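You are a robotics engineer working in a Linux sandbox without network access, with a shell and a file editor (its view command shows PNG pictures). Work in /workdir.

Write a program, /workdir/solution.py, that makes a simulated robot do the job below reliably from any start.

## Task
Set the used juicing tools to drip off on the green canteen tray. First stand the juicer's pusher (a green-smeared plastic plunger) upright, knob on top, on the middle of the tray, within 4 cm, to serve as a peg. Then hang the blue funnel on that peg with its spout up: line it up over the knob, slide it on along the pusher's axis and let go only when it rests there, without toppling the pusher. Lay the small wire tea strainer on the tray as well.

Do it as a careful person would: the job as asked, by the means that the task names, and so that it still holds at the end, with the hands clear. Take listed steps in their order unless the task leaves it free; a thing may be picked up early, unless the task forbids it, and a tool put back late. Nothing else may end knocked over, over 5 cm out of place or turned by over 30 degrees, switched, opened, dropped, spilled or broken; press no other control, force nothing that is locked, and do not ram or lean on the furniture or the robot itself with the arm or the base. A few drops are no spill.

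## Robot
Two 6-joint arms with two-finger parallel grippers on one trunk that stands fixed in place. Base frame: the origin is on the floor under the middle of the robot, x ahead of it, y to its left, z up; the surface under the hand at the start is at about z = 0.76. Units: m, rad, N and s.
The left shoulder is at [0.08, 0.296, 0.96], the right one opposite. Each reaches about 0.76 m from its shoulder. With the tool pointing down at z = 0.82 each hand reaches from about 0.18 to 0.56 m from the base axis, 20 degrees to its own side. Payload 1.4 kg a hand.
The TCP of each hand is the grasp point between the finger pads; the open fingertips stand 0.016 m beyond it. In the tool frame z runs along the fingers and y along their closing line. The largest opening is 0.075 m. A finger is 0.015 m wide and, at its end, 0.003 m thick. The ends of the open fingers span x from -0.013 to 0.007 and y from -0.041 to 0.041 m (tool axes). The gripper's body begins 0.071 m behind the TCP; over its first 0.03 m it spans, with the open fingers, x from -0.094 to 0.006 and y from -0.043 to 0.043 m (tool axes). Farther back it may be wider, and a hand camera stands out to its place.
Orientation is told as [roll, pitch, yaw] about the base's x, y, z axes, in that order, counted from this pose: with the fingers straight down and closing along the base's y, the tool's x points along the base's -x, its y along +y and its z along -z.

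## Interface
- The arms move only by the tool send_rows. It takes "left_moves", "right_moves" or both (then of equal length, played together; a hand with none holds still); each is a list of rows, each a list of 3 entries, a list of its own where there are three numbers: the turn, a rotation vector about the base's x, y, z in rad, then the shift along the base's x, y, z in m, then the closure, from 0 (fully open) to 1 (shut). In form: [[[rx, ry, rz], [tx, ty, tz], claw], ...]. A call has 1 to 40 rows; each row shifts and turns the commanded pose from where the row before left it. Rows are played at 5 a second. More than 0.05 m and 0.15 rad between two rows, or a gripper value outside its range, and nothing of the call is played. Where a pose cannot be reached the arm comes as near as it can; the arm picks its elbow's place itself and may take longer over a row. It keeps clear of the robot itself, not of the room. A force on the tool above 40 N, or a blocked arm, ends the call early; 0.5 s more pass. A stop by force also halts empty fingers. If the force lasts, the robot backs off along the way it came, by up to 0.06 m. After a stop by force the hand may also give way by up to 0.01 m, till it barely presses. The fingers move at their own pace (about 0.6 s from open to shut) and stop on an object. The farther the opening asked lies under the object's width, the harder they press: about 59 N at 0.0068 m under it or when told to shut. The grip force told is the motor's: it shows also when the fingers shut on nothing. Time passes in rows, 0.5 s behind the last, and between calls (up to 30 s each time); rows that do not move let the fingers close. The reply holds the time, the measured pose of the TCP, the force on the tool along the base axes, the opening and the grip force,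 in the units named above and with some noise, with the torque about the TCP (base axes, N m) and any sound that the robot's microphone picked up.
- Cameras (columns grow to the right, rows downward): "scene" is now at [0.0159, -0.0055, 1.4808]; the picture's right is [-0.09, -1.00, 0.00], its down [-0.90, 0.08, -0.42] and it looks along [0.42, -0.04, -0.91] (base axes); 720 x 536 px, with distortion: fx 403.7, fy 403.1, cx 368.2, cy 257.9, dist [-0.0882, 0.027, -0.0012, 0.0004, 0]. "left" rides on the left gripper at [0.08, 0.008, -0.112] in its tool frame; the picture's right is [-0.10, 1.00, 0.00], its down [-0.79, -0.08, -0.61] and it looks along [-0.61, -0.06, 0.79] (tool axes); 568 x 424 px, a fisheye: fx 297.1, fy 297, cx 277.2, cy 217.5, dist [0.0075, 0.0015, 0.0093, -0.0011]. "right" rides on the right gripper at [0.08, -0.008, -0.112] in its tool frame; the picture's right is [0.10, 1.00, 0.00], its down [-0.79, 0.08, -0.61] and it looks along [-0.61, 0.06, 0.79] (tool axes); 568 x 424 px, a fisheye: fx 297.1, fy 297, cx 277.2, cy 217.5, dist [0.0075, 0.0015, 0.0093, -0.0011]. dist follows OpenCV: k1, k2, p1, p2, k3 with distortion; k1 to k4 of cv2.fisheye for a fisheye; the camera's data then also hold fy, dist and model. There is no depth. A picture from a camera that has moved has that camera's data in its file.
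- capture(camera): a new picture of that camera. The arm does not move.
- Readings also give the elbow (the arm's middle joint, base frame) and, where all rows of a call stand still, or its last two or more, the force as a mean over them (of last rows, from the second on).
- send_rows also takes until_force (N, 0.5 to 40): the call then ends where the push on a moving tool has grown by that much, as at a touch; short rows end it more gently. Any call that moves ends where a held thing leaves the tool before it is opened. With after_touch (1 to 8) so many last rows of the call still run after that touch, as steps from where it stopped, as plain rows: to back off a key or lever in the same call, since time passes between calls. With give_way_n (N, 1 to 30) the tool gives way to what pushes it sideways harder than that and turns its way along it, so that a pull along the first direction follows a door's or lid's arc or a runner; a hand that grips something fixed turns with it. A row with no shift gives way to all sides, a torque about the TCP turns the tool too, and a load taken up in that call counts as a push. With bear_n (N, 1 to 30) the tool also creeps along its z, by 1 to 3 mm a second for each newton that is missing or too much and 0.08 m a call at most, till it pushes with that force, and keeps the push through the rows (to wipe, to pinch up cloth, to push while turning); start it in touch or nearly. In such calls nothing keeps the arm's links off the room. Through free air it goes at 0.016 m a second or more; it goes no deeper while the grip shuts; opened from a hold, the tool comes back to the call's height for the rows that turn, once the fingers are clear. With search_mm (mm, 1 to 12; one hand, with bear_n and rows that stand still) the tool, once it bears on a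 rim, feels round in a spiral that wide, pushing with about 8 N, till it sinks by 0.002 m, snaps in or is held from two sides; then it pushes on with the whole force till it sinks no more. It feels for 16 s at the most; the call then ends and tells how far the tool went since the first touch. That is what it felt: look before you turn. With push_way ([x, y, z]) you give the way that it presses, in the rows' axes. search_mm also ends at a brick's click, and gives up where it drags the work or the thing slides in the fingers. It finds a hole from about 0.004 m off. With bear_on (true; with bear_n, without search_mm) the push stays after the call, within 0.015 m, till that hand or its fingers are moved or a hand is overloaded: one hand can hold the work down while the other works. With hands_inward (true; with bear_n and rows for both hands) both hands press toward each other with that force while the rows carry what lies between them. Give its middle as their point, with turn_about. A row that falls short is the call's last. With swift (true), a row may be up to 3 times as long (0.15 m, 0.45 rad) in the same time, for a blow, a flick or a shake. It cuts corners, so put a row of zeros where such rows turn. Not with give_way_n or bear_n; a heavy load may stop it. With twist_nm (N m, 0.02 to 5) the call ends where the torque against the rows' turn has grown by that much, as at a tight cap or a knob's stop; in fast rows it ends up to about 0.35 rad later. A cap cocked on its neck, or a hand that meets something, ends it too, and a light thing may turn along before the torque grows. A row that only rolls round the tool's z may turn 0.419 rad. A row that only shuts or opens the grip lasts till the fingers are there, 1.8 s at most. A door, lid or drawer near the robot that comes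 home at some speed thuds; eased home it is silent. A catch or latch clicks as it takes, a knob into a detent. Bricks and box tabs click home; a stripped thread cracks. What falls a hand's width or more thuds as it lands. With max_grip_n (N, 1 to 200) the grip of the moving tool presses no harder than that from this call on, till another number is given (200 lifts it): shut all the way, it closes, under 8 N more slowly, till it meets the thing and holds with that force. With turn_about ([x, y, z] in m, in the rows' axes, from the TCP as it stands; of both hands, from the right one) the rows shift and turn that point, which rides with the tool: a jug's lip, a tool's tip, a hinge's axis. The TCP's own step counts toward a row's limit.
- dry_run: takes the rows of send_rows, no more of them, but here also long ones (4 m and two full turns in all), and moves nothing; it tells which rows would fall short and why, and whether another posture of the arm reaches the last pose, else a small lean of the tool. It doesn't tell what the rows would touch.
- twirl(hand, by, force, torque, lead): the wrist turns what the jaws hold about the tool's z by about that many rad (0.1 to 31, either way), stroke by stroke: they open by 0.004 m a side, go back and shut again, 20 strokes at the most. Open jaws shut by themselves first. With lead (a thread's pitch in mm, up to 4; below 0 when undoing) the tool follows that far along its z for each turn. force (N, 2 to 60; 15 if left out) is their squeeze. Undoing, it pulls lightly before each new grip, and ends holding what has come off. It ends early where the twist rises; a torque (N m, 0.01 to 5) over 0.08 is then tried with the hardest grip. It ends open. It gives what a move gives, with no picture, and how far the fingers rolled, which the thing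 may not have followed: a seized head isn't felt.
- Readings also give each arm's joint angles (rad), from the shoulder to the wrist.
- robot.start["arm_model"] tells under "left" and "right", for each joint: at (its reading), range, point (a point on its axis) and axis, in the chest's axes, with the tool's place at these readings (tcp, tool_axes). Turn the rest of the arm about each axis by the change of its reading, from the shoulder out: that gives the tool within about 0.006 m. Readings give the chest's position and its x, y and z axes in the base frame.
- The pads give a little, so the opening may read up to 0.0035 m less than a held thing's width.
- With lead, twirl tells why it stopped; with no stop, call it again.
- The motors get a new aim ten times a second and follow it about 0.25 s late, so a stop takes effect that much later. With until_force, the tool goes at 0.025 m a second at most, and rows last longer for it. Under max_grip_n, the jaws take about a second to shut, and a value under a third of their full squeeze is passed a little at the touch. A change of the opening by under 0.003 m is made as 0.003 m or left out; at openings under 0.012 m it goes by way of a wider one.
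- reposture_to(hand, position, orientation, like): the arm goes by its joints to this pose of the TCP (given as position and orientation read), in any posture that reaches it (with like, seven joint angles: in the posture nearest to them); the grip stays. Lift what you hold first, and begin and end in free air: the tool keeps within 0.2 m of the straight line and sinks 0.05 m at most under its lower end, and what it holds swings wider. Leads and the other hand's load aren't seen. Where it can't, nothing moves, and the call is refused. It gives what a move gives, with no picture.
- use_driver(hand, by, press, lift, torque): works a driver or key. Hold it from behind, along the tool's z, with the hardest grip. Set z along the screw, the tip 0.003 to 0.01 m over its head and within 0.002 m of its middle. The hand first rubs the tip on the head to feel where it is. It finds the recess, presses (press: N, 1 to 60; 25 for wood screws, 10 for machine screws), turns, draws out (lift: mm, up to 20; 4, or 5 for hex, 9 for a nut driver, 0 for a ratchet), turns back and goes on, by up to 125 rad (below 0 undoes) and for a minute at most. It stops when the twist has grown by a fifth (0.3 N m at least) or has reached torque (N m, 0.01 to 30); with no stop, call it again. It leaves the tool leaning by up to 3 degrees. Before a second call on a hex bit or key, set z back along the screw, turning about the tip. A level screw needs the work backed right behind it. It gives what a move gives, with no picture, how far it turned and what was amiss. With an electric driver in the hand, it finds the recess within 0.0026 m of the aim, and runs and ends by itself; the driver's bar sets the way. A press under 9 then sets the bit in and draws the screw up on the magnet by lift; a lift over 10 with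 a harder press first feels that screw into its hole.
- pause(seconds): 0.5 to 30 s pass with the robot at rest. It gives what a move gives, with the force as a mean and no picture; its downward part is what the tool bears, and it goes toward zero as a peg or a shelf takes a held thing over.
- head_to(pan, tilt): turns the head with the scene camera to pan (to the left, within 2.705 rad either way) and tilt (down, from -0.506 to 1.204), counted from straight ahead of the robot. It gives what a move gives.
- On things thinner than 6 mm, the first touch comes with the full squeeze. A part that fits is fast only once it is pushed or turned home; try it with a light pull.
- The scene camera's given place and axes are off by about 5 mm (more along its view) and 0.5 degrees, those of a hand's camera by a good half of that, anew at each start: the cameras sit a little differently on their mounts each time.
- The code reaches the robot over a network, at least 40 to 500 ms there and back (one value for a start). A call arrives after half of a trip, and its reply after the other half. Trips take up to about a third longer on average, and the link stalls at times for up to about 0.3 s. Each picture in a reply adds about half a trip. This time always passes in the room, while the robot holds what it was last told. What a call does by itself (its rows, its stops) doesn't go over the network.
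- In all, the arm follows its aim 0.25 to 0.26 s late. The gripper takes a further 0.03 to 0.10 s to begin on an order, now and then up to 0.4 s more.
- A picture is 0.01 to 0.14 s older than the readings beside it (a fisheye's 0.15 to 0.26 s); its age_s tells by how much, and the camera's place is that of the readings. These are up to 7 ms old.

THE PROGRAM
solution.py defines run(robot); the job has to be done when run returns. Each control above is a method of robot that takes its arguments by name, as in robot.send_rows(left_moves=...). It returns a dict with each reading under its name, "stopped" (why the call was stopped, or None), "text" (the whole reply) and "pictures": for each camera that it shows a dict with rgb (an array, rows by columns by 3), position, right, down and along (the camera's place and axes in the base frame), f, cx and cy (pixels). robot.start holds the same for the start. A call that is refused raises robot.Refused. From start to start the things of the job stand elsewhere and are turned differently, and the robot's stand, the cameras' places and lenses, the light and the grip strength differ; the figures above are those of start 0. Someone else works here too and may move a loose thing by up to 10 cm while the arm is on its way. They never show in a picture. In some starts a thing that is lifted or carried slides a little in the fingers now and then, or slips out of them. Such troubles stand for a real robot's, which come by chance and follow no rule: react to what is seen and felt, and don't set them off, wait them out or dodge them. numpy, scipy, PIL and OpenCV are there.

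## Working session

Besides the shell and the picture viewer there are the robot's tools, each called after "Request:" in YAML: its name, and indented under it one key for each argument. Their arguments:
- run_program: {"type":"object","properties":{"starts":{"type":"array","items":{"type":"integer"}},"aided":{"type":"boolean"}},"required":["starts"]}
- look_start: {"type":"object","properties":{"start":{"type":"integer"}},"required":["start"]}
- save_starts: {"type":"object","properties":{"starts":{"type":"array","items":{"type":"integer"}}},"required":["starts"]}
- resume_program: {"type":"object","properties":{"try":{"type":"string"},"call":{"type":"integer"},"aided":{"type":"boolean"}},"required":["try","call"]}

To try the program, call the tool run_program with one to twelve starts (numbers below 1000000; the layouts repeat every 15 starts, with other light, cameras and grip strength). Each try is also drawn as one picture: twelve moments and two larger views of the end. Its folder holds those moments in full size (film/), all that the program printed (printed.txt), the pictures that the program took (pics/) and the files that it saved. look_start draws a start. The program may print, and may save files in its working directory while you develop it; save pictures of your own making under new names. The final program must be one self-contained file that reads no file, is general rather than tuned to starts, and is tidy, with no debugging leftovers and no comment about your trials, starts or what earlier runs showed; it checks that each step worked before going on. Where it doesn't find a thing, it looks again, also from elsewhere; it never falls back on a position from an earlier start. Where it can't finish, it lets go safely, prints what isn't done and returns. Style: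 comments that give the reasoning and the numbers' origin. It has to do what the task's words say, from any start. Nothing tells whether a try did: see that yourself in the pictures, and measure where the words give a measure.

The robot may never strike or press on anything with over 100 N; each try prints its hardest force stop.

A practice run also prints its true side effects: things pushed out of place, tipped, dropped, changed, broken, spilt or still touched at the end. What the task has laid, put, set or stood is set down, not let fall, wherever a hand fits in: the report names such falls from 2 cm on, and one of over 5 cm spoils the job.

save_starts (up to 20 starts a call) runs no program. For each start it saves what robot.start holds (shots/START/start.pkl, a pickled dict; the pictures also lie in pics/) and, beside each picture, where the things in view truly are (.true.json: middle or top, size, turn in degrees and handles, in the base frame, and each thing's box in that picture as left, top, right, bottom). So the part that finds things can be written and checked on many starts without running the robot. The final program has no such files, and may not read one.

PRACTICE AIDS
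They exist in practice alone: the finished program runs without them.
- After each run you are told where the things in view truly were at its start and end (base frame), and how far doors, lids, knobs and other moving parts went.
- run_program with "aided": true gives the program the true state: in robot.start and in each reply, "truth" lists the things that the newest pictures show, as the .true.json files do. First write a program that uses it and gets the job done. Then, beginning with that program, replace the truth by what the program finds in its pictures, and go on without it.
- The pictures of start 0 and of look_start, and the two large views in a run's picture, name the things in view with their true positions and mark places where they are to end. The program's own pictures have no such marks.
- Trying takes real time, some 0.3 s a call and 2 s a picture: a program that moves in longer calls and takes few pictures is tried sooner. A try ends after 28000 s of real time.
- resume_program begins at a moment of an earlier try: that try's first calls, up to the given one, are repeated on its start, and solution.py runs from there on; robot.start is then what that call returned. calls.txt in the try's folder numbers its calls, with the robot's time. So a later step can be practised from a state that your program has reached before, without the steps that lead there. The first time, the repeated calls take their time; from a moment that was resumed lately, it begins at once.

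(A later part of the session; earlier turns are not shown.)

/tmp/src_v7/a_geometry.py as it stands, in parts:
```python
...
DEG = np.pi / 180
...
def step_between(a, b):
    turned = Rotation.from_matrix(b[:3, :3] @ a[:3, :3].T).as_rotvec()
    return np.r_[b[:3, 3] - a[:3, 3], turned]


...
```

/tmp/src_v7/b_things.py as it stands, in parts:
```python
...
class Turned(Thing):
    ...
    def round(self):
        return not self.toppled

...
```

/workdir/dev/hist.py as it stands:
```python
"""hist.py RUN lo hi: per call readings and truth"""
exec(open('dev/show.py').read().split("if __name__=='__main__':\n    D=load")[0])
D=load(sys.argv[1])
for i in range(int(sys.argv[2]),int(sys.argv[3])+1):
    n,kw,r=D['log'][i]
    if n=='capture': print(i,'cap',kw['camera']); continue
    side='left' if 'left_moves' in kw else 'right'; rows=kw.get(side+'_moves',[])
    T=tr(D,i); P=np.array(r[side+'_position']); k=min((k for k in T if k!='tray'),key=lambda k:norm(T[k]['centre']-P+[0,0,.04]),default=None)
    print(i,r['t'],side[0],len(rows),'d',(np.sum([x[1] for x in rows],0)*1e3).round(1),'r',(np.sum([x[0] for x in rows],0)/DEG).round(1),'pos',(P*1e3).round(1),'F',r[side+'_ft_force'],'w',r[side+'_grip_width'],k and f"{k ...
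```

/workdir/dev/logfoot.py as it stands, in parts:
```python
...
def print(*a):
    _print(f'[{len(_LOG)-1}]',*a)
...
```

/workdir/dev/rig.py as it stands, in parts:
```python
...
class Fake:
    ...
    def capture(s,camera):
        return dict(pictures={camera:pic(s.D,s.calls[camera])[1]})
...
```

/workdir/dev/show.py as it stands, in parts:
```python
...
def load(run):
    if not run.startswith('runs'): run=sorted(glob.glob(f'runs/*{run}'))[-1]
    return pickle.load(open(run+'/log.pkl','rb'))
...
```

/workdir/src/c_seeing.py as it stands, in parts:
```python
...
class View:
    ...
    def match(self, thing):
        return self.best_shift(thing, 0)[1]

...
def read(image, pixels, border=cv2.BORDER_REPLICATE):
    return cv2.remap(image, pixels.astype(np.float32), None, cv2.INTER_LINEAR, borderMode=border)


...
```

```bash
cd /workdir && python3 dev/show.py 021_start91 ev 105 171
```

```text
108 lowered -3.3 after 8 p[0.445, -0.1, 0.837]1 f[0.435, -0.104, 0.914]2
112 FIT16 follow funnel t[-10, 0, 0] f[-4, 0, 1] p[-10, 1, 0] s[-12, -2, 0] sup t0.98 f0.54 p0.2 | t0.98 f0.93 p0.15 s0.71 | t0.99 f0.94 p0.75 s0.53
112 in hand 0.49 width 0.0168 slid [-0.  1.  0.] [-1. -1.  1.]
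112 rests True [ 5.5 -1.7 -3.  -0.4 -1.3  0. ]
115 route [[0.25, 0.35, 1.07]] 0.02 0.03
120 FIT17 survey f[-6, 1, 4] p[-9, 3, 0] s[-11, 0, 0] sup t0.98 f0.91 p0.2 s0.63 | t0.99 f0.86 p0.78 s0.85 | t0.91 f0.65 p0.77 s0.41
120 evidence funnel [ 0.437 -0.098  0.851] 0 1.49
120 evidence pusher [ 0.435 -0.099  0.764] 0 0.97
120 evidence strainer [0.293 0.266 0.76 ] 0 1.2
120 plan left strainer 0.023 site [0.066 0.    0.023] lean 10 z [ 0.02 -0.17 -0.98] x [ 0.11 -0.98  0.17] 108
120 route [[0.248, 0.348, 1.075], [0.284, 0.343, 0.978], [0.284, 0.343, 0.858]] 0.007 0.03
123 FIT18 watch strainer f[-6, 1, 4] p[-9, 3, 0] s[0, -3, 0] sup s0.75
123 match 0.48 shift 0.012
125 FIT19 watch strainer f[-6, 1, 4] p[-9, 3, 0] s[1, -5, 0] sup s0.8
125 match 0.63 shift 0.002
127 FIT20 watch strainer f[-6, 1, 4] p[-9, 3, 0] s[2, -4, 0] sup s0.79
127 match 0.67 shift 0.002
129 FIT21 watch strainer f[-6, 1, 4] p[-9, 3, 0] s[4, -3, 0] sup s0.75
129 match 0.61 shift 0.002
132 width 0.017
135 in hand 0.75 width 0.017 slid [-0. -1.  0.] [-0. -1. -1.]
135 place 0.025 [-0.075  0.105  0.004  0.     0.     0.524]
135 route [[0.252, 0.281, 0.853], [0.362, 0.05, 0.856], [0.412, 0.05, 0.856]] 0.003 0.03
139 FIT22 follow strainer t[-10, 2, 0] f[-6, 1, 4] p[-9, 3, 0] s[-10, 0, 2] sup t1.0 f0.38 p0.66 s0.98 | t0.99 f0.93 p0.18 s0.86 | t0.93 f0.63 p0.8 s0.58
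139 in hand 0.86 width 0.017 slid [-0.  1. -0.] [-0. -1.  0.]
143 FIT23 follow strainer t[-10, 2, 0] f[-6, 1, 4] p[-9, 3, 0] s[-10, 2, 1] sup t1.0 f0.32 p0.63 s0.98 | t0.98 f0.93 p0.12 s0.87 | t0.96 f0.47 p0.91 s0.48
143 in hand 0.86 width 0.017 slid [0. 0. 0.] [0. 0. 0.]
148 FIT24 follow strainer t[-10, 2, 0] f[-6, 1, 4] p[-9, 3, 0] s[-10, 3, 1] sup t1.0 f0.21 p0.49 s0.99 | t0.99 f0.92 p0.18 s0.82 | t0.97 f0.63 p0.84 s0.71
148 in hand 0.84 width 0.017 slid [1. 0. 0.] [-0. -0.  0.]
159 lowered -0.0 after 9 p[0.444, -0.099, 0.837]0 f[0.434, -0.102, 0.914]3
163 FIT25 follow strainer t[-10, 2, 0] f[-6, 1, 4] p[-9, 3, 0] s[-8, 2, 2] sup t1.0 f0.1 p0.85 s0.98 | t0.97 f0.92 p0.15 s0.53 | t0.97 f0.5 p0.77 s0.71
163 in hand 0.81 width 0.017 slid [-0. -0.  0.] [ 0. -0. -0.]
163 rests True [ 3.5 -1.2  1.2 -0.5  0.2  0.2]
166 route [[0.25, 0.35, 1.07]] 0.02 0.03
171 FIT26 survey f[-5, 1, 4] p[-9, 3, 0] s[-8, 2, 2] sup t0.99 f0.94 p0.25 s0.95 | t0.98 f0.91 p0.78 s0.91 | t0.9 f0.74 p0.89 s0.5
171 evidence funnel [ 0.438 -0.098  0.851] 0 1.59
171 evidence pusher [ 0.436 -0.098  0.764] 0 0.77
171 evidence strainer [0.358 0.015 0.764] 0 1.98
```

```bash
cd /workdir && python3 - <<'EOF'
import cv2,numpy as np,json
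ims=[]
for n in ['127_scene','142_left','149_left','151_left','152_scene','153_right']:
    im=cv2.imread(f'runs/020_start91/pics/{n}.png')
    im=im[40:464,60:628].copy() if 'scene' in n else im[::-1,::-1].copy()
    cv2.putText(im,n,(40,20),0,.6,(0,255,255)); ims.append(im)
    print(n,json.load(open(f'runs/020_start91/pics/{n}.json')))
cv2.imwrite('dev/m.png',np.vstack([np.hstack(ims[:3]),np.hstack(ims[3:])]))
EOF
```

```text
127_scene {'position': [0.0253, 0.0072, 1.4898], 'right': [0.1011, -0.9949, 0.0], 'down': [-0.8371, -0.085, -0.5404], 'along': [0.5376, 0.0546, -0.8414], 'f': 357.7, 'cx': 368.2, 'cy': 257.9, 'fy': 357.1, 'dist': [-0.0882, 0.027, -0.0012, 0.0004, 0], 'model': 'radial', 'age_s': 0.042}
142_left {'position': [0.2963, 0.2719, 0.9043], 'right': [-0.9971, -0.0689, -0.0343], 'down': [-0.077, 0.8836, 0.4618], 'along': [-0.0015, 0.4632, -0.8863], 'f': 297.1, 'cx': 277.2, 'cy': 217.5, 'fy': 297.0, 'dist': [0.0075, 0.0015, 0.0093, -0.0011], 'model': 'fisheye', 'age_s': 0.19}
149_left {'position': [0.2987, 0.2711, 0.9732], 'right': [-0.9974, -0.0633, -0.035], 'down': [-0.0724, 0.8774, 0.4741], 'along': [0.0007, 0.4755, -0.8797], 'f': 297.1, 'cx': 277.2, 'cy': 217.5, 'fy': 297.0, 'dist': [0.0075, 0.0015, 0.0093, -0.0011], 'model': 'fisheye', 'age_s': 0.188}
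151_left {'position': [0.341, 0.0383, 0.9902], 'right': [-0.4284, 0.8974, 0.1052], 'down': [0.8385, 0.3515, 0.4165], 'along': [0.3369, 0.2667, -0.903], 'f': 297.1, 'cx': 277.2, 'cy': 217.5, 'fy': 297.0, 'dist': [0.0075, 0.0015, 0.0093, -0.0011], 'model': 'fisheye', 'age_s': 0.214}
152_scene {'position': [0.0251, 0.0073, 1.4898], 'right': [0.1011, -0.9949, 0.0001], 'down': [-0.8371, -0.0851, -0.5405], 'along': [0.5377, 0.0546, -0.8414], 'f': 357.7, 'cx': 368.2, 'cy': 257.9, 'fy': 357.1, 'dist': [-0.0882, 0.027, -0.0012, 0.0004, 0], 'model': 'radial', 'age_s': 0.052}
153_right {'position': [0.1318, -0.2988, 1.1311], 'right': [-0.4904, 0.87, -0.0501], 'down': [0.3349, 0.2412, 0.9109], 'along': [0.8046, 0.4298, -0.4096], 'f': 297.1, 'cx': 277.2, 'cy': 217.5, 'fy': 297.0, 'dist': [0.0075, 0.0015, 0.0093, -0.0011], 'model': 'fisheye', 'age_s': 0.218}
```

View /workdir/dev/m.png

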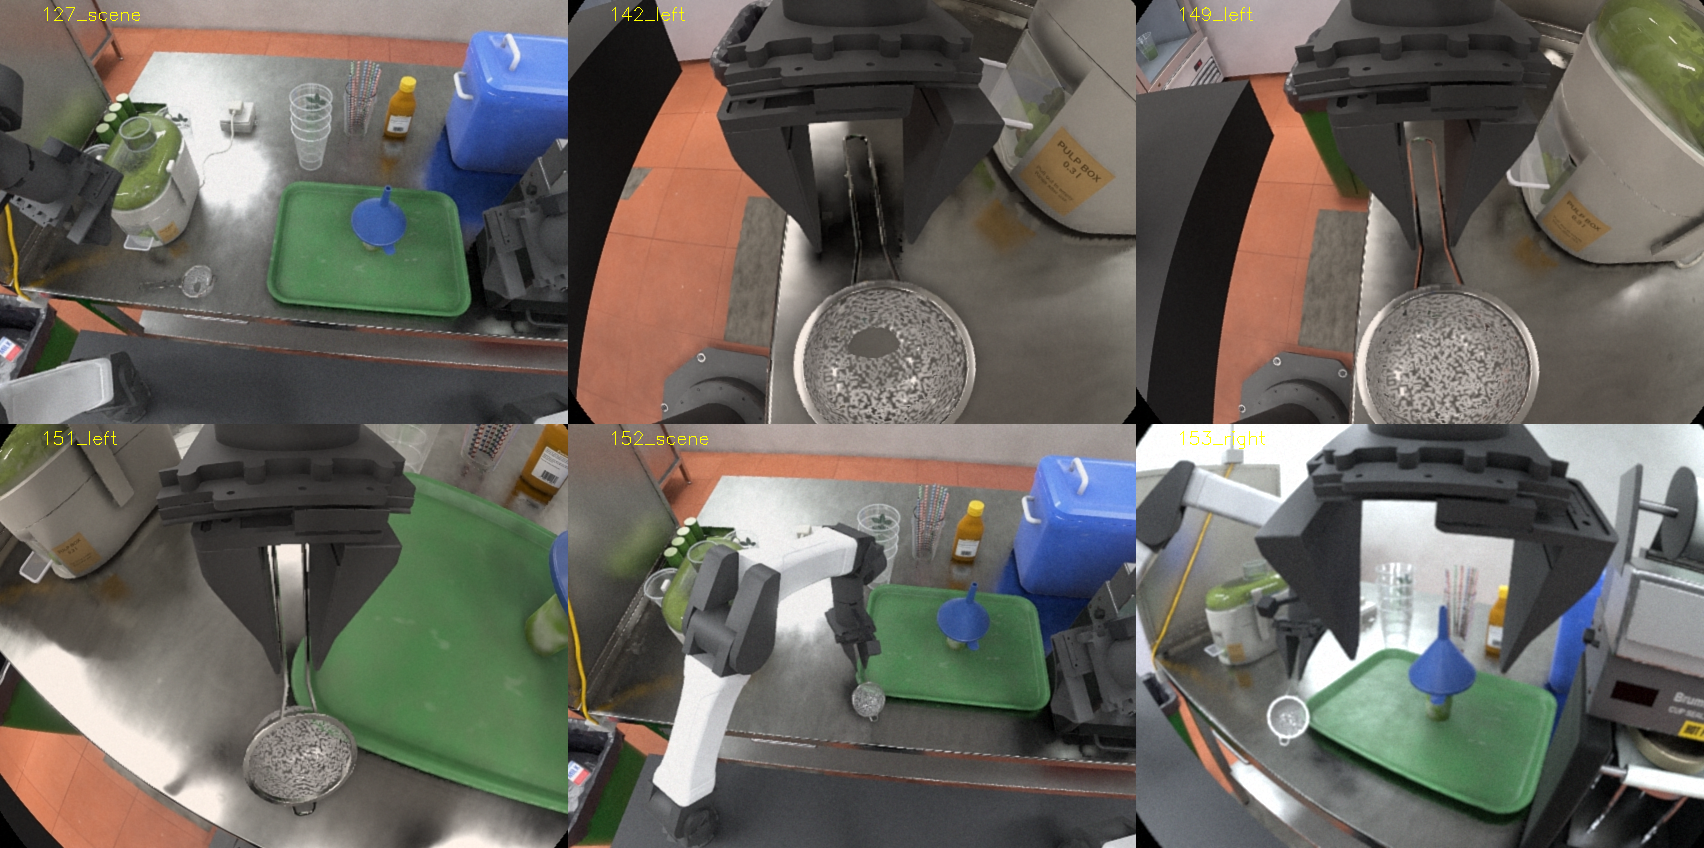

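```bash
cd /workdir && cat > solution.py <<'EOF'
def run(robot):
    def show(r):
        print({k: v for k, v in r.items() if k.startswith(('left', 't', 'stopped')) and k not in ('truth', 'text')})
        for t in r.get('truth', []):
            if t['name'] in ('juicer pusher', 'funnel', 'tea strainer', 'canteen tray'):
                print(t['name'], t.get('centre'), t.get('tilt'), t.get('turn'))
    show(robot.start)
    print(robot.start.get('text', '')[:600])
    show(robot.capture(camera='scene'))
EOF
```

```text
(no output)
```

Request:
resume_program:
  try: "020_start91"
  call: 128
  aided: true

```text
start 91: the program ran to its end; ended at 181 s after 1 calls; force stops 0; side effects: small strainer is still touched; picture: runs/022_start91/film.png
truly, at the start (base frame, m): juicer pusher middle [0.694, 0.216, 0.833], turned 151.0 degrees; serving tray top [0.44, -0.09, 0.764], turned -90.0 degrees; funnel middle [0.413, 0.222, 0.822], turned -90.0 degrees; tea strainer middle [0.299, 0.314, 0.784], turned -84.0 degrees; pulp lump middle [0.408, 0.401, 0.795], turned 160.0 degrees; pulp lump middle [0.409, 0.4, 0.779], turned -39.0 degrees; pulp lump middle [0.405, 0.421, 0.792], turned 99.0 degrees; canteen tray middle [0.44, -0.09, 0.771], turned -90.0 degrees; pulp box middle [0.406, 0.417, 0.805], turned -90.0 degrees; right juicer latch middle [0.489, 0.333, 0.89], turned to 0.0 degrees (shut 0.0, open 28.0); pulp lump middle [0.408, 0.429, 0.78], turned -89.0 degrees; pulp lump middle [0.437, 0.429, 0.797], turned -149.0 degrees; pulp lump middle [0.437, 0.433, 0.782], turned 10.0 degrees; juicer lid middle [0.512, 0.417, 0.947], turned -90.0 degrees; sealer drawer middle [0.366, -0.462, 0.822], slid to 0.0 (shut 0.0, open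 0.125); cup sealer middle [0.402, -0.457, 0.97], turned -90.0 degrees
truly, at the end (base frame, m): juicer pusher middle [0.445, -0.099, 0.837], turned 141.0 degrees; serving tray top [0.44, -0.09, 0.764], turned -90.0 degrees; funnel middle [0.434, -0.102, 0.913], turned -160.0 degrees; tea strainer middle [0.3, 0.313, 0.852], turned -84.0 degrees; pulp lump middle [0.408, 0.401, 0.795], turned 160.0 degrees; pulp lump middle [0.409, 0.4, 0.779], turned -39.0 degrees; pulp lump middle [0.405, 0.421, 0.792], turned 99.0 degrees; pulp box middle [0.406, 0.417, 0.805], turned -90.0 degrees; pulp lump middle [0.408, 0.429, 0.78], turned -89.0 degrees; pulp lump middle [0.437, 0.433, 0.782], turned 10.0 degrees; right juicer latch middle [0.489, 0.333, 0.89], turned to 0.0 degrees (shut 0.0, open 28.0); juicer lid middle [0.512, 0.417, 0.947], turned -90.0 degrees; juicer middle [0.534, 0.417, 0.835], turned -90.0 degrees; juicer strainer middle [0.54, 0.411, 0.889], turned -90.0 degrees; left juicer latch middle [0.489, 0.501, 0.89], turned to 0.0 degrees (shut 0.0, open 28.0); tool drawer middle [0.438, 0.25, 0.647], slid to 0.0 (shut 0.0, open 0.34)
truly, parts that move: right juicer latch turns from 0 (shut) to 28 (open) degrees: 0 at the start, 0 to 0 on the way, 0 at the end; sealer drawer slides from 0 (shut) to 125 (open) mm: 0 at the start, 0 to 0 on the way, 0 at the end; film roll turns from 0 (shut) to 360 (open) degrees: -0 at the start, -0 to -0 on the way, -0 at the end; golden syrup bottle flip lid turns from 0 (shut) to 150 (open) degrees: -0 at the start, -0 to -0 on the way, -0 at the end; tool drawer slides from 0 (shut) to 340 (open) mm: 0 at the start, 0 to 0 on the way, 0 at the end; left juicer latch turns from 0 (shut) to 28 (open) degrees: 0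 at the start, 0 to 0 on the way, 0 at the end
{'stopped': None, 't': 180.7, 'left_position': [0.2987, 0.3331, 0.8505], 'left_orientation': [-0.019, 0.167, 1.73], 'left_ft_force': [0.3, 0.8, -2.5], 'left_torque': [-0.05, -0.07, 0.02], 'left_grip_width': 0.017, 'left_finger_force': 52.1, 'left_joint angles': [-0.429, 0.077, 0.0, 2.332, 0.759, 1.405, 1.299], 'left_elbow': [0.0969, 0.317, 1.223], 'taken': ''}
juicer pusher [0.445, -0.099, 0.837] 0 None
funnel [0.434, -0.102, 0.913] 4 None
tea strainer [0.3, 0.313, 0.852] 0 None
taken
{'stopped': None, 'taken': ''}
juicer pusher [0.445, -0.099, 0.837] 0 None
funnel [0.434, -0.102, 0.913] 4 None
tea strainer [0.3, 0.313, 0.852] 0 None
```

Request:
resume_program:
  try: "020_start91"
  call: 129
  aided: true

```text
start 91: the program ran to its end; ended at 188 s after 1 calls; force stops 0; side effects: serving tray was pushed out of place; small strainer is still touched; picture: runs/023_start91/film.png
truly, at the start (base frame, m): juicer pusher middle [0.694, 0.216, 0.833], turned 151.0 degrees; serving tray top [0.44, -0.09, 0.764], turned -90.0 degrees; funnel middle [0.413, 0.222, 0.822], turned -90.0 degrees; tea strainer middle [0.299, 0.314, 0.784], turned -84.0 degrees; pulp lump middle [0.408, 0.401, 0.795], turned 160.0 degrees; pulp lump middle [0.409, 0.4, 0.779], turned -39.0 degrees; pulp lump middle [0.405, 0.421, 0.792], turned 99.0 degrees; canteen tray middle [0.44, -0.09, 0.771], turned -90.0 degrees; pulp box middle [0.406, 0.417, 0.805], turned -90.0 degrees; right juicer latch middle [0.489, 0.333, 0.89], turned to 0.0 degrees (shut 0.0, open 28.0); pulp lump middle [0.408, 0.429, 0.78], turned -89.0 degrees; pulp lump middle [0.437, 0.429, 0.797], turned -149.0 degrees; pulp lump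 middle [0.437, 0.433, 0.782], turned 10.0 degrees; juicer lid middle [0.512, 0.417, 0.947], turned -90.0 degrees; sealer drawer middle [0.366, -0.462, 0.822], slid to 0.0 (shut 0.0, open 0.125); cup sealer middle [0.402, -0.457, 0.97], turned -90.0 degrees
truly, at the end (base frame, m): juicer pusher middle [0.515, -0.136, 0.837], turned 140.0 degrees; serving tray top [0.511, -0.127, 0.764], turned -91.0 degrees; funnel middle [0.505, -0.139, 0.913], turned -162.0 degrees; tea strainer middle [0.363, 0.068, 0.836], turned -160.0 degrees; canteen tray middle [0.511, -0.127, 0.771], turned -91.0 degrees; right juicer latch middle [0.489, 0.333, 0.89], turned to 0.0 degrees (shut 0.0, open 28.0); tool drawer middle [0.438, 0.25, 0.647], slid to 0.0 (shut 0.0, open 0.34); film roll middle [0.406, -0.462, 1.152], turned to 0.0 degrees (shut 0.0, open 360.0); sealer plate middle [0.391, -0.462, 0.944], slid to 0.0 (shut 0.0, open 0.026); cup sealer middle [0.402, -0.457, 0.97], turned -90.0 degrees; plastic cup middle [0.697, 0.067, 0.853], turned 81.0 degrees; plastic cup middle [0.697, 0.066, 0.883], turned 81.0 degrees; plastic cup middle [0.697, 0.067, 0.823], turned 81.0 degrees; plastic cup middle [0.696, 0.066, 0.914], turned 81.0 degrees; pulp lump middle [0.408, 0.401, 0.795], turned 160.0 degrees; pulp lump middle [0.409, 0.4, 0.779], turned -39.0 degrees
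truly, parts that move: right juicer latch turns from 0 (shut) to 28 (open) degrees: 0 at the start, 0 to 0 on the way, 0 at the end; sealer drawer slides from 0 (shut) to 125 (open) mm: 0 at the start, 0 to 0 on the way, 0 at the end; left juicer latch turns from 0 (shut) to 28 (open) degrees: 0 at the start, 0 to 0 on the way, 0 at the end; tool drawer slides from 0 (shut) to 340 (open) mm: 0 at the start, 0 to 0 on the way, 0 at the end; film roll turns from 0 (shut) to 360 (open) degrees: 0 at the start, 0 to 0 on the way, 0 at the end; sealer plate slides from 0 (shut) to 26 (open) mm: 0 at the start, 0 to 0 on the way, 0 at the end
{'stopped': None, 't': 187.4, 'left_position': [0.3824, 0.0734, 0.8647], 'left_orientation': [0.131, 0.216, 0.569], 'left_ft_force': [-7.3, 4.7, 0.8], 'left_mean force': [-9.48, 6.03, 0.86], 'left_torque': [0.24, 0.32, -0.13], 'left_grip_width': 0.017, 'left_finger_force': 51.5, 'left_joint angles': [0.469, 0.841, 0.0, 1.157, 1.365, 1.454, 1.011], 'left_elbow': [0.254, 0.2021, 1.136], "left joints allow a turn about the tool's z of": [3.142, -0.873]}
juicer pusher [0.515, -0.136, 0.837] 0 None
funnel [0.505, -0.139, 0.913] 4 None
tea strainer [0.363, 0.068, 0.836] 52 None
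canteen tray [0.511, -0.127, 0.771] 0 None
t: 187.4
left_position: [0.3824, 0.0734, 0.8647]
left_orientation: [0.131, 0.216, 0.569]
left_ft_force: [-7.3, 4.7, 0.8]
left_mean force: [-9.48, 6.03, 0.86]
left_torque: [0.24, 0.32, -0.13]
left_grip_width: 0.017
left_finger_force: 51.5
left_joint angles: [0.469, 0.841, 0.0, 1.157, 1.365, 1.454, 1.011]
left_elbow: [0.254, 0.2021, 1.136]
right_position: [0.2409, -0.2411, 1.0706]
right_orientation: [-0.004, -0.492, 0.429]
right_ft_force: [0.4, 0.5, 0.9]
right_mean force: [0.07, -0.16, -0.12]
right_torque: [0.0, -0.01, -0.03]
right_grip_width: 0.075
right_finger_force: 0.0
right_joint angles: [0
{'stopped': None, 'taken': ''}
juicer pusher [0.515, -0.136, 0.837] 0 None
funnel [0.505, -0.139, 0.913] 4 None
tea strainer [0.363, 0.068, 0.836] 52 None
canteen tray [0.511, -0.127, 0.771] 0 None
```

```bash
cd /workdir && python3 dev/hist.py 021_start91 128 142; ls runs/023_start91/film runs/023_start91/pics; python3 - <<'EOF'
exec(open('/workdir/dev/show.py').read().split("if __name__=='__main__':\n    D=load")[0])
D=load('021_start91'); n,kw,r=D['log'][136]
rows=kw['left_moves']; print(len(rows)); print(np.cumsum([x[1] for x in rows],0).round(3))
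EOF
```

```text
128 178.7 l 4 d [  1.4  -1.1 -19.8] r [-0.4 -0.2  0. ] pos [296.1 334.8 780.6] F [-0.5, 0.7, 1.3] w 0.0446 s[0.299, 0.314, 0.784] 0 
129 cap left
130 180.4 l 3 d [ 1.2 -0.5  1. ] r [-0.5  0.5 -0.1] pos [294.4 333.9 779.3] F [-2.3, -1.5, -0.2] w 0.0446 s[0.299, 0.314, 0.784] 0 
131 181.6 l 3 d [3.3 0.2 1.9] r [-0.2 -0.1 -0.1] pos [297.3 335.1 781.2] F [-2.4, -0.3, 1.3] w 0.0446 s[0.299, 0.314, 0.784] 0 
132 183.0 l 3 d [0. 0. 0.] r [0. 0. 0.] pos [299.  335.2 781.3] F [-0.7, 1.1, 0.1] w 0.017 s[0.3, 0.314, 0.784] 0 
133 185.6 l 10 d [ 0.  0. 70.] r [0. 0. 0.] pos [296.3 333.9 846.9] F [-0.5, 0.5, -2.6] w 0.017 s[0.298, 0.313, 0.849] 1 
134 186.8 l 3 d [2.7 1.3 4.4] r [ 0.4 -0.8 -0.1] pos [299.  334.8 851.6] F [0.8, -0.7, -1.4] w 0.017 s[0.3, 0.314, 0.854] 0 
135 cap left
136 193.1 l 19 d [ 113.  -281.4    5.5] r [ -0.2   0.6 -65.8] pos [414.5  51.5 863.7] F [-2.1, 0.0, -1.2] w 0.017 s[0.395, 0.039, 0.863] 3 
137 cap left
138 cap scene
139 cap right
140 196.8 l 4 d [ 9.8 -0.6 -5.1] r [ 2.5  1.8 -1. ] pos [424.   51.8 858.9] F [-7.2, 2.6, -1.2] w 0.017 s[0.405, 0.039, 0.858] 1 
141 cap left
142 cap scene
runs/023_start91/film:
00_181s.png
01_181s.png
02_181s.png
03_187s.png
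04_187s.png
05_187s.png
06_187s.png
07_187s.png
08_187s.png
09_188s.png
10_188s.png
11_188s.png

runs/023_start91/pics:
155_scene.json
155_scene.png
19
[[-0.017 -0.017  0.001]
 [-0.034 -0.034  0.002]
 [-0.052 -0.051  0.003]
 [-0.042 -0.07   0.003]
 [-0.033 -0.089  0.003]
 [-0.023 -0.108  0.003]
 [-0.013 -0.127  0.004]
 [-0.004 -0.147  0.004]
 [ 0.006 -0.166  0.004]
 [ 0.015 -0.185  0.004]
 [ 0.025 -0.204  0.005]
 [ 0.034 -0.224  0.005]
 [ 0.044 -0.243  0.005]
 [ 0.053 -0.262  0.005]
 [ 0.063 -0.281  0.005]
 [ 0.088 -0.281  0.005]
 [ 0.113 -0.281  0.005]
 [ 0.113 -0.281  0.005]
 [ 0.113 -0.281  0.005]]
```

```bash
cd /workdir && cat > dev/t24.py <<'EOF'
"""slides in the fingers and hand errors over all logs"""
exec(open('dev/show.py').read().split("if __name__=='__main__':\n    D=load")[0])
import re,os
E=[]
for run in sorted(glob.glob('runs/*')):
    if not os.path.exists(run+'/log.pkl') or run[5:8]<'006': continue
    D=load(run)
    for c,t in D['ev']:
        m=re.match(r'in hand (\S+) width (\S+) slid \[(.*?)\] \[(.*?)\]',t)
        if m:
            a=np.array(m[3].split(),float); s=np.array(m[4].split(),float)
            if norm(a)>6 or norm(s)>5:
                prev=[x for x in D['ev'] if x[0]<=c and x[1].startswith('plan')][-1][1].split()[2]
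                print(run[5:],c,prev,t)
    for i,(n,kw,r) in enumerate(D['log']):
        if r.get('stopped'): print(run[5:],i,'STOP',r['stopped'][:70],len(kw.get('left_moves',kw.get('right_moves',[]))))
    if run[5:8]>='007':
      for f in D['fits']:
        for side,(pose,reading,aim) in f['hands'].items():
            s=step_between(reading,pose); E.append((f['tag'].split()[0],run[5:],f['call'],side,norm(s[:3]),norm(s[3:])/DEG,*s[:3]))
for tag in ('survey','watch','follow'):
    A=np.array([e[4:] for e in E if e[0]==tag]); print(tag,len(A),'shift',(1e3*np.percentile(A[:,0],[50,90,99,100])).round(1),'turn',np.percentile(A[:,1],[50,90,99,100]).round(1))
for e in sorted(E,key=lambda e:-e[4])[:15]: print(e[:4],np.round(e[4:],3))
EOF
timeout 570 python3 dev/t24.py
```

```text
006_start8 161 STOP stopped in row 8 (left hand): the force on the tool passed its limit a 8
008_start28 147 STOP stopped in row 11 (left hand): the held thing left the tool; the comma 20
008_start37 134 STOP stopped in row 3 (left hand): the held thing left the tool; the comman 3
009_start28 31 STOP stopped in row 4 (left hand): the held thing left the tool; the comman 4
009_start40 130 STOP stopped in row 3 (left hand): the force on the tool passed its limit a 3
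009_start40 146 STOP stopped in row 4 (left hand): the force on the tool passed its limit a 4
009_start40 167 STOP stopped in row 3 (left hand): the force on the tool passed its limit a 3
009_start40 185 STOP stopped in row 4 (left hand): the force on the tool passed its limit a 4
009_start40 205 STOP stopped in row 3 (left hand): the force on the tool passed its limit a 3
009_start42 144 0.024 in hand 0.69 width 0.0169 slid [  0. -13.   0.] [ -7.  -0. -10.]
009_start42 154 0.024 in hand 0.84 width 0.0169 slid [-0. 11.  0.] [ 8. -0. 10.]
009_start45 90 0.064 in hand 0.53 width 0.0169 slid [-1. -4. -0.] [ 5. -1. -5.]
009_start46 23 STOP stopped in row 5 (left hand): the held thing left the tool; the comman 5
009_start47 24 STOP stopped in row 8 (left hand): the held thing left the tool; the comman 20
009_start48 128 0.047 in hand 0.73 width 0.0169 slid [ 0. 27.  0.] [ 5. -0.  5.]
009_start48 132 0.047 in hand 0.85 width 0.0169 slid [-0. -1.  1.] [-4. -0.  7.]
010_start49 81 pusher in hand 0.38 width 0.0315 slid [ -3. -26.  -6.] [ 3. -5.  4.]
010_start49 85 pusher in hand 0.86 width 0.0313 slid [-2. 18. -5.] [-4.  4. 11.]
010_start49 25 STOP stopped in row 7 (left hand): the held thing left the tool; the comman 7
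010_start49 244 STOP stopped in row 10 (left hand): the held thing left the tool; the comma 10
010_start51 194 STOP stopped in row 7 (left hand): the held thing left the tool; the comman 7
010_start52 33 pusher in hand 0.71 width 0.031 slid [ 1. -4.  1.] [8. 2. 4.]
010_start52 215 strainer in hand 0.55 width 0.0167 slid [-3. 20. -2.] [9. 4. 5.]
010_start52 248 strainer in hand 0.85 width 0.0167 slid [  1. -41.  -1.] [9. 3. 9.]
010_start52 261 STOP stopped in row 3 (right hand): the held thing left the tool; the comma 3
010_start54 260 strainer in hand 0.56 width 0.0168 slid [ 0. 27. -0.] [ 4.  1. 13.]
011_start57 148 funnel in hand 0.82 width 0.0151 slid [  0. -36.  -0.] [ 6. -0. -2.]
011_start57 248 funnel in hand 0.81 width 0.0166 slid [ 1. -6.  0.] [-1. -2. -2.]
011_start58 132 funnel in hand 0.82 width 0.0168 slid [  0. -20.  -2.] [ 3. -1. -4.]
011_start58 169 funnel in hand 0.81 width 0.0166 slid [ -0. -13.  -0.] [ 3.  0. -3.]
011_start58 182 funnel in hand 0.83 width 0.0166 slid [-0. -6. -1.] [ 2.  0. -3.]
011_start58 366 strainer in hand 0.74 width 0.0168 slid [-0. -6. -1.] [ 1. -0.  2.]
011_start60 310 strainer in hand 0.68 width 0.0168 slid [-1. -2. -1.] [1. 4. 3.]
011_start61 226 strainer in hand 0.7 width 0.0172 slid [1. 6. 0.] [-0. -0.  5.]
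011_start62 106 pusher in hand 0.74 width 0.0301 slid [ 0.  3. -1.] [ 5. -0. -5.]
012_start66 101 funnel in hand 0.6 width 0.0161 slid [ 1. -4. -0.] [ 4.  1. -5.]
012_start67 142 strainer in hand 0.58 width 0.0168 slid [ 4. -1.  1.] [-1. -2. 10.]
012_start70 79 funnel in hand 0.53 width 0.016 slid [ 0. -4. -0.] [7. 1. 1.]
012_start72 113 funnel in hand 0.79 width 0.0146 slid [-1. -5.  1.] [21.  0. 12.]
012_start72 26 STOP stopped in row 4 (left hand): the held thing left the tool; the comman 4
014_start75 64 pusher in hand 0.69 width 0.031 slid [-0. -4.  1.] [5. 1. 6.]
survey 854 shift [ 9.5 18.1 29.5 39.2] turn [3.3 4.3 5.8 7. ]
watch 2206 shift [ 9.2 16.7 25.  39.2] turn [3.3 4.6 6.4 9.4]
follow 1562 shift [ 9.9 21.2 37.2 71.6] turn [ 3.3  5.   6.7 10.7]
('follow', '010_start51', 118, 'left') [ 0.072 10.063 -0.068  0.022 -0.003]
('follow', '011_start60', 346, 'right') [ 0.056  3.327  0.046 -0.032 -0.005]
('follow', '010_start51', 108, 'left') [ 0.053 10.734 -0.039  0.027 -0.023]
('follow', '011_start60', 324, 'right') [ 0.049  4.026  0.042 -0.024 -0.003]
('follow', '010_start51', 113, 'left') [ 0.048  9.918 -0.038  0.022 -0.02 ]
('follow', '007_start19', 160, 'left') [ 0.048  6.372 -0.045  0.012 -0.012]
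('follow', '007_start19', 164, 'left') [ 0.044  5.903  0.022  0.033 -0.018]
('follow', '010_start51', 82, 'left') [ 0.043  7.248 -0.035  0.021 -0.014]
('follow', '010_start51', 93, 'left') [ 0.042  8.941 -0.033  0.018 -0.018]
('follow', '010_start51', 87, 'left') [ 0.04   5.625 -0.034  0.021 -0.007]
('follow', '011_start60', 319, 'right') [ 0.04   4.879  0.037 -0.015 -0.004]
('watch', '011_start59', 259, 'left') [ 0.039  3.446 -0.032 -0.022 -0.006]
('survey', '011_start59', 256, 'left') [ 0.039  3.446  0.032 -0.021  0.005]
('follow', '008_start38', 58, 'left') [ 0.039  6.551  0.017  0.016 -0.032]
('survey', '011_start59', 284, 'left') [ 0.039  3.944  0.024 -0.03   0.006]
```

```bash
cd /workdir && python3 dev/show.py 010_start51 ev 70 125 | cut -c1-220; python3 dev/show.py 011_start59 ev 235 290 | cut -c1-220;  python3 dev/show.py 011_start60 ev 300 350 | cut -c1-220
```

```text
78 lowered -6.2 after 20 p[0.507, -0.161, 0.796]85
82 FIT12 follow pusher t[-3, -3, 0] f[-2, -3, 0] s[-1, -3, 0] p[-39, -55, 38] sup t0.75 p0.82 | t0.93 f0.93 s0.87 | t0.96 f0.88 s0.35 p0.6
82 in hand 0.59 width 0.0479 slid [ 0.  0. -0.] [0. 0. 0.]
82 rests True [-18.6   1.5  -0.9  -0.7   0.6   2.1]
82 again the pusher does not come to rest in its place
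87 FIT13 follow pusher t[-3, -3, 0] f[-2, -3, 0] s[-1, -3, 0] p[-41, -56, 48] sup t0.62 p0.8 | t0.86 f0.88 s0.91 | t0.95 f0.88 s0.5 p0.68
87 in hand 0.68 width 0.0479 slid [ 0.  0. -0.] [-0.  0.  0.]
93 FIT14 follow pusher t[-3, -3, 0] f[-2, -3, 0] s[-1, -3, 0] p[-37, -57, 38] sup t0.83 p0.82 | t0.86 f0.92 s0.87 | t0.95 f0.94 s0.51 p0.6
93 in hand 0.67 width 0.0479 slid [ 0.  0. -0.] [0. 0. 0.]
104 lowered 18.6 after 7 p[0.529, -0.165, 0.821]85
108 FIT15 follow pusher t[-3, -3, 0] f[-2, -3, 0] s[-1, -3, 0] p[-46, -49, 35] sup t0.55 p0.74 | t0.93 f0.92 s0.87 | t0.88 f0.95 s0.5 p0.48
108 in hand 0.63 width 0.0479 slid [ 0.  0. -0.] [-0.  0. -0.]
108 rests True [-3.9  4.  18.2 -1.2  3.5  0.4]
108 again the pusher does not come to rest in its place
113 FIT16 follow pusher t[-3, -3, 0] f[-2, -3, 0] s[-1, -3, 0] p[-45, -54, 38] sup t0.6 p0.83 | t0.85 f0.87 s0.9 | t0.88 f0.89 s0.39 p0.51
113 in hand 0.72 width 0.0479 slid [ 0.  0. -0.] [0. 0. 0.]
118 FIT17 follow pusher t[-3, -3, 0] f[-2, -3, 0] s[-1, -3, 0] p[-77, -54, 56] sup t0.38 p0.82 | t0.91 f0.89 s0.89 p0.08 | t0.86 f0.9 s0.39 p0.48
118 in hand 0.71 width 0.0479 slid [-0.  0. -0.] [ 0. -0.  0.]
235 FIT38 watch strainer p[20, -20, 0] f[-38, -33, 105] s[26, 8, 11] sup t0.79 f0.26 s0.28
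235 match 0.16 shift 0.027
238 route [[0.22, 0.33, 1.02]] 0.027 0.03
243 FIT39 survey p[17, -26, 0] f[-41, -40, 106] s[22, -26, 11] sup t0.92 p0.96 f0.98 s0.69 | t0.93 p0.91 f0.62 s0.57 | t1.0 p0.95 f0.95 s0.73
243 evidence funnel [ 0.463 -0.158  0.819] 105 1.52
243 evidence pusher [ 0.409 -0.176  0.764] 0 1.32
243 evidence strainer [0.237 0.289 0.768] 6 1.37
243 evidence strainer [ 0.566 -0.336  0.77 ] 10 0.18
243 evidence strainer [ 0.221 -0.107  0.752] 6 0.95
243 evidence strainer [0.346 0.343 0.76 ] 5 0.42
243 evidence strainer [0.581 0.563 0.772] 8 0.8
243 evidence strainer [0.641 0.453 0.759] 14 0.61
243 plan left strainer 0.029 site [0.066 0.    0.023] lean 0 z [-0.07 -0.01 -1.  ] x [ 0.23  0.97 -0.02] 108
243 route [[0.229, 0.226, 0.862]] 0.03 0.03
246 FIT40 watch strainer p[17, -26, 0] f[-41, -40, 106] s[21, -24, 9] sup t0.82 f0.11 s0.04
246 match 0.01 shift 0.003
249 route [[0.24, 0.22, 1.06]] 0.029 0.03
251 route [[0.27, -0.12, 1.07]] 0.03 0.03
256 FIT41 survey t[26, -16, 0] p[27, -17, 0] f[-31, -31, 104] s[29, -15, 11] sup t0.92 p0.15 f0.41 s0.67 | t0.96 p0.92 f0.67 s0.68 | t0.95 p0.96 f0.94 s0.71
256 evidence funnel [ 0.474 -0.149  0.816] 106 1.39
256 evidence pusher [ 0.418 -0.168  0.764] 0 1.22
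256 evidence strainer [0.243 0.305 0.77 ] 6 1.46
256 evidence strainer [0.372 0.392 0.758] 11 0.96
256 evidence strainer [0.224 0.52  0.767] 8 0.99
256 evidence strainer [ 0.225 -0.042  0.754] 6 0.91
256 evidence strainer [0.568 0.285 0.763] 5 0.41
256 evidence strainer [0.785 0.214 0.761] 8 0.33
256 plan left strainer 0.027 site [0.066 0.    0.023] lean 10 z [-0.05  0.21 -0.98] x [0.2  0.96 0.19] 108
256 route [[0.239, 0.223, 0.863]] 0.03 0.03
259 FIT42 watch strainer t[26, -16, 0] p[27, -17, 0] f[-31, -31, 104] s[25, -22, 10] sup t0.49 f0.04 s0.05
259 match 0.03 shift 0.008
262 route [[0.25, 0.35, 1.07]] 0.021 0.03
264 route [[0.24, -0.24, 1.07]] 0.03 0.03
269 FIT43 survey p[24, -24, 0] f[-34, -37, 105] s[26, -25, 11] sup t0.9 p0.95 f0.98 s0.73 | t0.99 p0.89 f0.82 s0.59 | t0.99 p0.97 f0.94 s0.71
269 evidence funnel [ 0.471 -0.156  0.818] 106 1.52
269 evidence pusher [ 0.416 -0.174  0.764] 0 1.35
269 evidence strainer [0.242 0.292 0.768] 7 1.45
269 evidence strainer [ 0.545 -0.469  0.759] 4 0.37
269 evidence strainer [0.83  0.242 0.766] 3 0.43
269 evidence strainer [0.654 0.444 0.756] 4 0.62
269 evidence strainer [0.352 0.337 0.767] 12 0.73
269 evidence strainer [ 0.245 -0.454  0.76 ] 9 0.77
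269 plan right strainer 0.033 site [0.088 0.    0.018] lean 30 z [ 0.04  0.45 -0.89] x [-0.23 -0.86 -0.45] 108
269 route [[0.224, 0.182, 0.861]] 0.03 0.03
272 FIT44 watch strainer p[24, -24, 0] f[-34, -37, 105] s[31, -22, 0] sup t0.55 s0.69
272 match 0.43 shift 0.013
277 route [[0.22, 0.33, 1.02]] 0.025 0.03
279 route [[0.25, -0.25, 1.06]] 0.03 0.03
284 FIT45 survey p[19, -30, 0] f[-39, -44, 106] s[23, -29, 15] sup t0.97 p0.94 f0.98 s0.69 | t0.99 p0.9 f0.62 s0.61 | t0.99 p0.96 f0.93 s0.65
284 evidence funnel [ 0.465 -0.162  0.819] 106 1.55
284 evidence pusher [ 0.411 -0.18   0.764] 0 1.38
284 evidence strainer [0.24  0.287 0.772] 7 1.22
300 FIT50 watch strainer t[3, -9, 0] p[7, -11, 0] f[3, -13, 5] s[18, -9, 10] sup t0.99 s0.74
300 match 0.67 shift 0.002
307 width 0.0168
310 in hand 0.68 width 0.0168 slid [-1. -2. -1.] [1. 4. 3.]
310 place 0.016 [ 0.015  0.135  0.004 -0.    -0.    -2.88 ]
310 route [[0.349, 0.064, 0.867], [0.337, 0.01, 0.862], [0.337, -0.04, 0.862]] 0.03 0.03
314 FIT51 follow strainer t[39, -17, 0] p[38, -18, 0] f[34, -20, 5] s[12, -6, 4] sup t0.91 p0.35 f0.19 s0.98 | t0.08 f0.03 s0.02 | t0.58 p0.28 f0.07 s0.6
314 in hand 0.86 width 0.0167 slid [1. 3. 0.] [-1.  0. -3.]
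319 FIT52 follow strainer t[38, -17, 0] p[38, -18, 0] f[34, -20, 5] s[21, -10, 0] sup t0.97 p0.3 f0.15 s1.0 | t0.09 p0.2 f0.07 | t0.68 p0.22 f0.05 s0.65
319 in hand 0.85 width 0.0167 slid [-1. -0.  0.] [-0. -0.  0.]
324 FIT53 follow strainer t[37, -17, 0] p[38, -18, 0] f[34, -20, 5] s[24, -13, -1] sup t1.0 p0.48 f0.14 s0.99 | t0.04 p0.12 f0.11 s0.05 | t0.78 p0.22 f0.17 s0.64
324 in hand 0.85 width 0.0167 slid [0. 0. 0.] [ 0.  0. -0.]
342 lowered 0.7 after 12 p[0.369, -0.145, 0.837]0 f[0.377, -0.138, 0.913]4
346 FIT54 follow strainer t[36, -17, 0] p[38, -18, 0] f[34, -20, 5] s[27, -16, 4] sup t1.0 p0.22 f0.11 s0.98 | t0.07 p0.22 f0.18 | t0.9 p0.42 f0.37 s0.8
346 in hand 0.8 width 0.0167 slid [-0.  0.  0.] [-0. -0.  0.]
346 rests True [ 0.6 -4.7  3.3  0.  -1.5 -0.4]
349 route [[0.332, -0.035, 0.827], [0.25, 0.3, 1.07], [0.25, 0.35, 1.07]] 0.025 0.03
```

```bash
cd /workdir && python3 dev/show.py 009_start48 ev 118 170 | cut -c1-200; python3 dev/show.py 012_start72 ev 105 125 | cut -c1-200; cat dev/slip.py
```

```text
118 FIT19 watch strainer f[-4, -3, 5] p[-8, -4, 0] s[-9, -3, 0] sup t1.0 s0.78
118 match 0.64
120 FIT20 watch strainer f[-4, -3, 5] p[-8, -4, 0] s[-11, -4, 0] sup t0.96 s0.81
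120 match 0.62
122 FIT21 watch strainer f[-4, -3, 5] p[-8, -4, 0] s[-12, -8, 0] sup t0.82 s0.73
122 match 0.63
125 width 0.0169
128 in hand 0.73 width 0.0169 slid [ 0. 27.  0.] [ 5. -0.  5.]
128 place 0.022 [0.015 0.135 0.004 0.    0.    3.142]
128 route [[0.321, 0.158, 0.851], [0.429, -0.009, 0.858], [0.429, -0.009, 0.858]] 0.028
132 FIT22 follow strainer t[-9, -4, 0] f[-4, -3, 5] p[-8, -4, 0] s[-11, -5, 6] sup t1.0 f0.24 p0.78 s0.98 | t0.95 f0.81 p0.32 s0.05 | t0.95 f0.84 p0.9 s0.7
132 in hand 0.85 width 0.0169 slid [-0. -1.  1.] [-4. -0.  7.]
136 FIT23 follow strainer t[-9, -4, 0] f[-4, -3, 5] p[-8, -4, 0] s[-11, -6, 4] sup t1.0 f0.25 p0.85 s0.99 | t0.94 f0.78 p0.3 s0.12 | t0.99 f0.75 p0.88 s0.89
136 in hand 0.85 width 0.0169 slid [ 0. -0. -0.] [-0.  0.  0.]
141 FIT24 follow strainer t[-9, -4, 0] f[-4, -3, 5] p[-8, -4, 0] s[-13, -5, 2] sup t0.97 f0.28 p0.35 s0.97 | t0.95 f0.83 p0.38 s0.05 | t0.96 f0.65 p0.9 s0.76
141 in hand 0.85 width 0.0169 slid [ 0.  0. -1.] [-0.  0.  1.]
151 lowered 0.9 after 7 p[0.489, -0.143, 0.837]0 f[0.478, -0.143, 0.913]4
155 FIT25 follow strainer t[-9, -4, 0] f[-4, -3, 5] p[-8, -4, 0] s[-6, -1, -1] sup t0.84 f0.05 p0.16 s0.92 | t0.94 f0.84 p0.28 s0.25 | t0.97 f0.92 p0.9 s0.81
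155 in hand 0.83 width 0.0169 slid [ 0.  0. -0.] [-0.  0. -0.]
155 rests True [ 9.5  2.5 -2.2 -0.8 -1.1 -1.4]
158 route [[0.25, 0.35, 1.07]] 0.026
163 FIT26 survey f[-3, -3, 5] p[-7, -4, 0] s[-10, -5, 2] sup t0.96 f0.88 p0.3 s0.76 | t0.99 f0.69 p0.98 s1.0 | t0.94 f0.92 p0.9 s0.81
163 evidence funnel [ 0.485 -0.146  0.851] 0 1.58
163 evidence pusher [ 0.482 -0.146  0.764] 0 0.68
163 evidence strainer [ 0.503 -0.008  0.764] 0 1.58
105 FIT17 watch funnel f[-16, 3, 0] s[-11, 1, 0] p[-9, 2, 0] sup t0.85 f0.97 s0.31
105 match 0.69 shift 0.002
106 width 0.0164
109 in hand 0.75 width 0.0164 slid [ 0.  1. -0.] [-1. -1.  2.]
109 place 0.064 [0.    0.    0.088 0.    0.    1.222]
109 route [[0.454, 0.083, 0.924], [0.476, -0.144, 1.064], [0.476, -0.194, 1.034]] 0.007 0.03
113 FIT18 follow funnel t[-11, 2, 0] f[-9, 10, 10] s[-11, 1, 0] p[-9, 2, 0] sup t0.3 f0.96 s0.35 | t1.0 f0.97 s0.74 p0.88 | t0.96 f0.72 s0.48 p0.92
113 in hand 0.09 width 0.0146 slid [ 1.  2. -1.] [ 3. -0.  0.]
113 in hand 0.79 width 0.0146 slid [-1. -5.  1.] [21.  0. 12.]
117 FIT19 follow funnel t[-11, 2, 0] f[-7, 2, 1] s[-11, 1, 0] p[-9, 2, 0] sup t0.75 f0.97 s0.57 | t1.0 f0.84 s0.74 p0.9 | t0.98 f0.71 s0.58 p0.95
117 in hand 0.79 width 0.0146 slid [ 0.  0. -0.] [-0. -0.  0.]
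122 FIT20 follow funnel t[-10, 2, 0] f[-8, 3, 0] s[-11, 1, 0] p[-7, 1, 0] sup t0.98 f0.97 s0.43 | t0.98 f0.97 s0.73 p0.76 | t0.99 f0.73 s0.65 p0.81
122 in hand 0.83 width 0.0146 slid [ 0. -0.  0.] [ 0. -0. -0.]
# ---- practice only: let each thing fall once, to exercise the recovery
_KINDS=('pusher','funnel','strainer')
_rng=np.random.default_rng()
_WHEN={k:(_rng.choice(['lift','carry','down'],p=[.3,.6,.1]),_rng.random()) for k in _KINDS}
_PHASE={'now':None,'n':0}
def _phase(cls,name,tag):
    f=getattr(cls,name)
    def g(s,*a,**k):
        _PHASE.update(now=tag,n=0); return f(s,*a,**k)
    setattr(cls,name,g)
_phase(Job,'pick','lift'); _phase(Job,'put','carry'); _phase(Job,'descend','down')
_send=Hand.send
def _slip(self,aims):
    w=self.load and _WHEN.get(self.load.name)
    if w and w[0]==_PHASE['now']:
        _PHASE['n']+=1
        if w[0]!='lift' or _PHASE['n']==1:
            del _WHEN[self.load.name]
            aims=list(aims); k=len(aims) if w[0]!='carry' else max(1,int(w[1]*len(aims)))
            kick=np.zeros(3)
            if self.load.name=='pusher':
                a=_rng.random()*2*np.pi; kick=np.array([np.cos(a),np.sin(a),0])*_rng.uniform(.08,.14)
            if w[0]=='lift': aims=aims+[shifted(aims[-1],.01*UP)]; k+=1
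            held,free=aims[:k],(aims[k:]+[aims[-1]]*2)[:2]
            held=held+[stepped(held[-1],np.r_[0,0,0,kick*i]) for i in (1,2)]*bool(kick.any())
            free=[stepped(p,np.r_[0,0,0,kick*2]) for p in free]
            path=self.arm.within_reach(np.array(held+free+[free[-1]]*6))
            claws=[1]*len(held)+[.2]*5+[1]*3
            rows=[[s[3:].tolist(),s[:3].tolist(),c] for s,c in zip(map(step_between,[self.aim,*path],path),claws)]
            r=self.robot.send_rows(**{self.side+'_moves':rows[-40:]}); self.note(r); self.aim=self.reading if r['stopped'] else path[-1]
            raise Setback(f'EMULATED SLIP {w[0]} {w[1]:.2f}')
    _send(self,aims)
Hand.send=_slip
```

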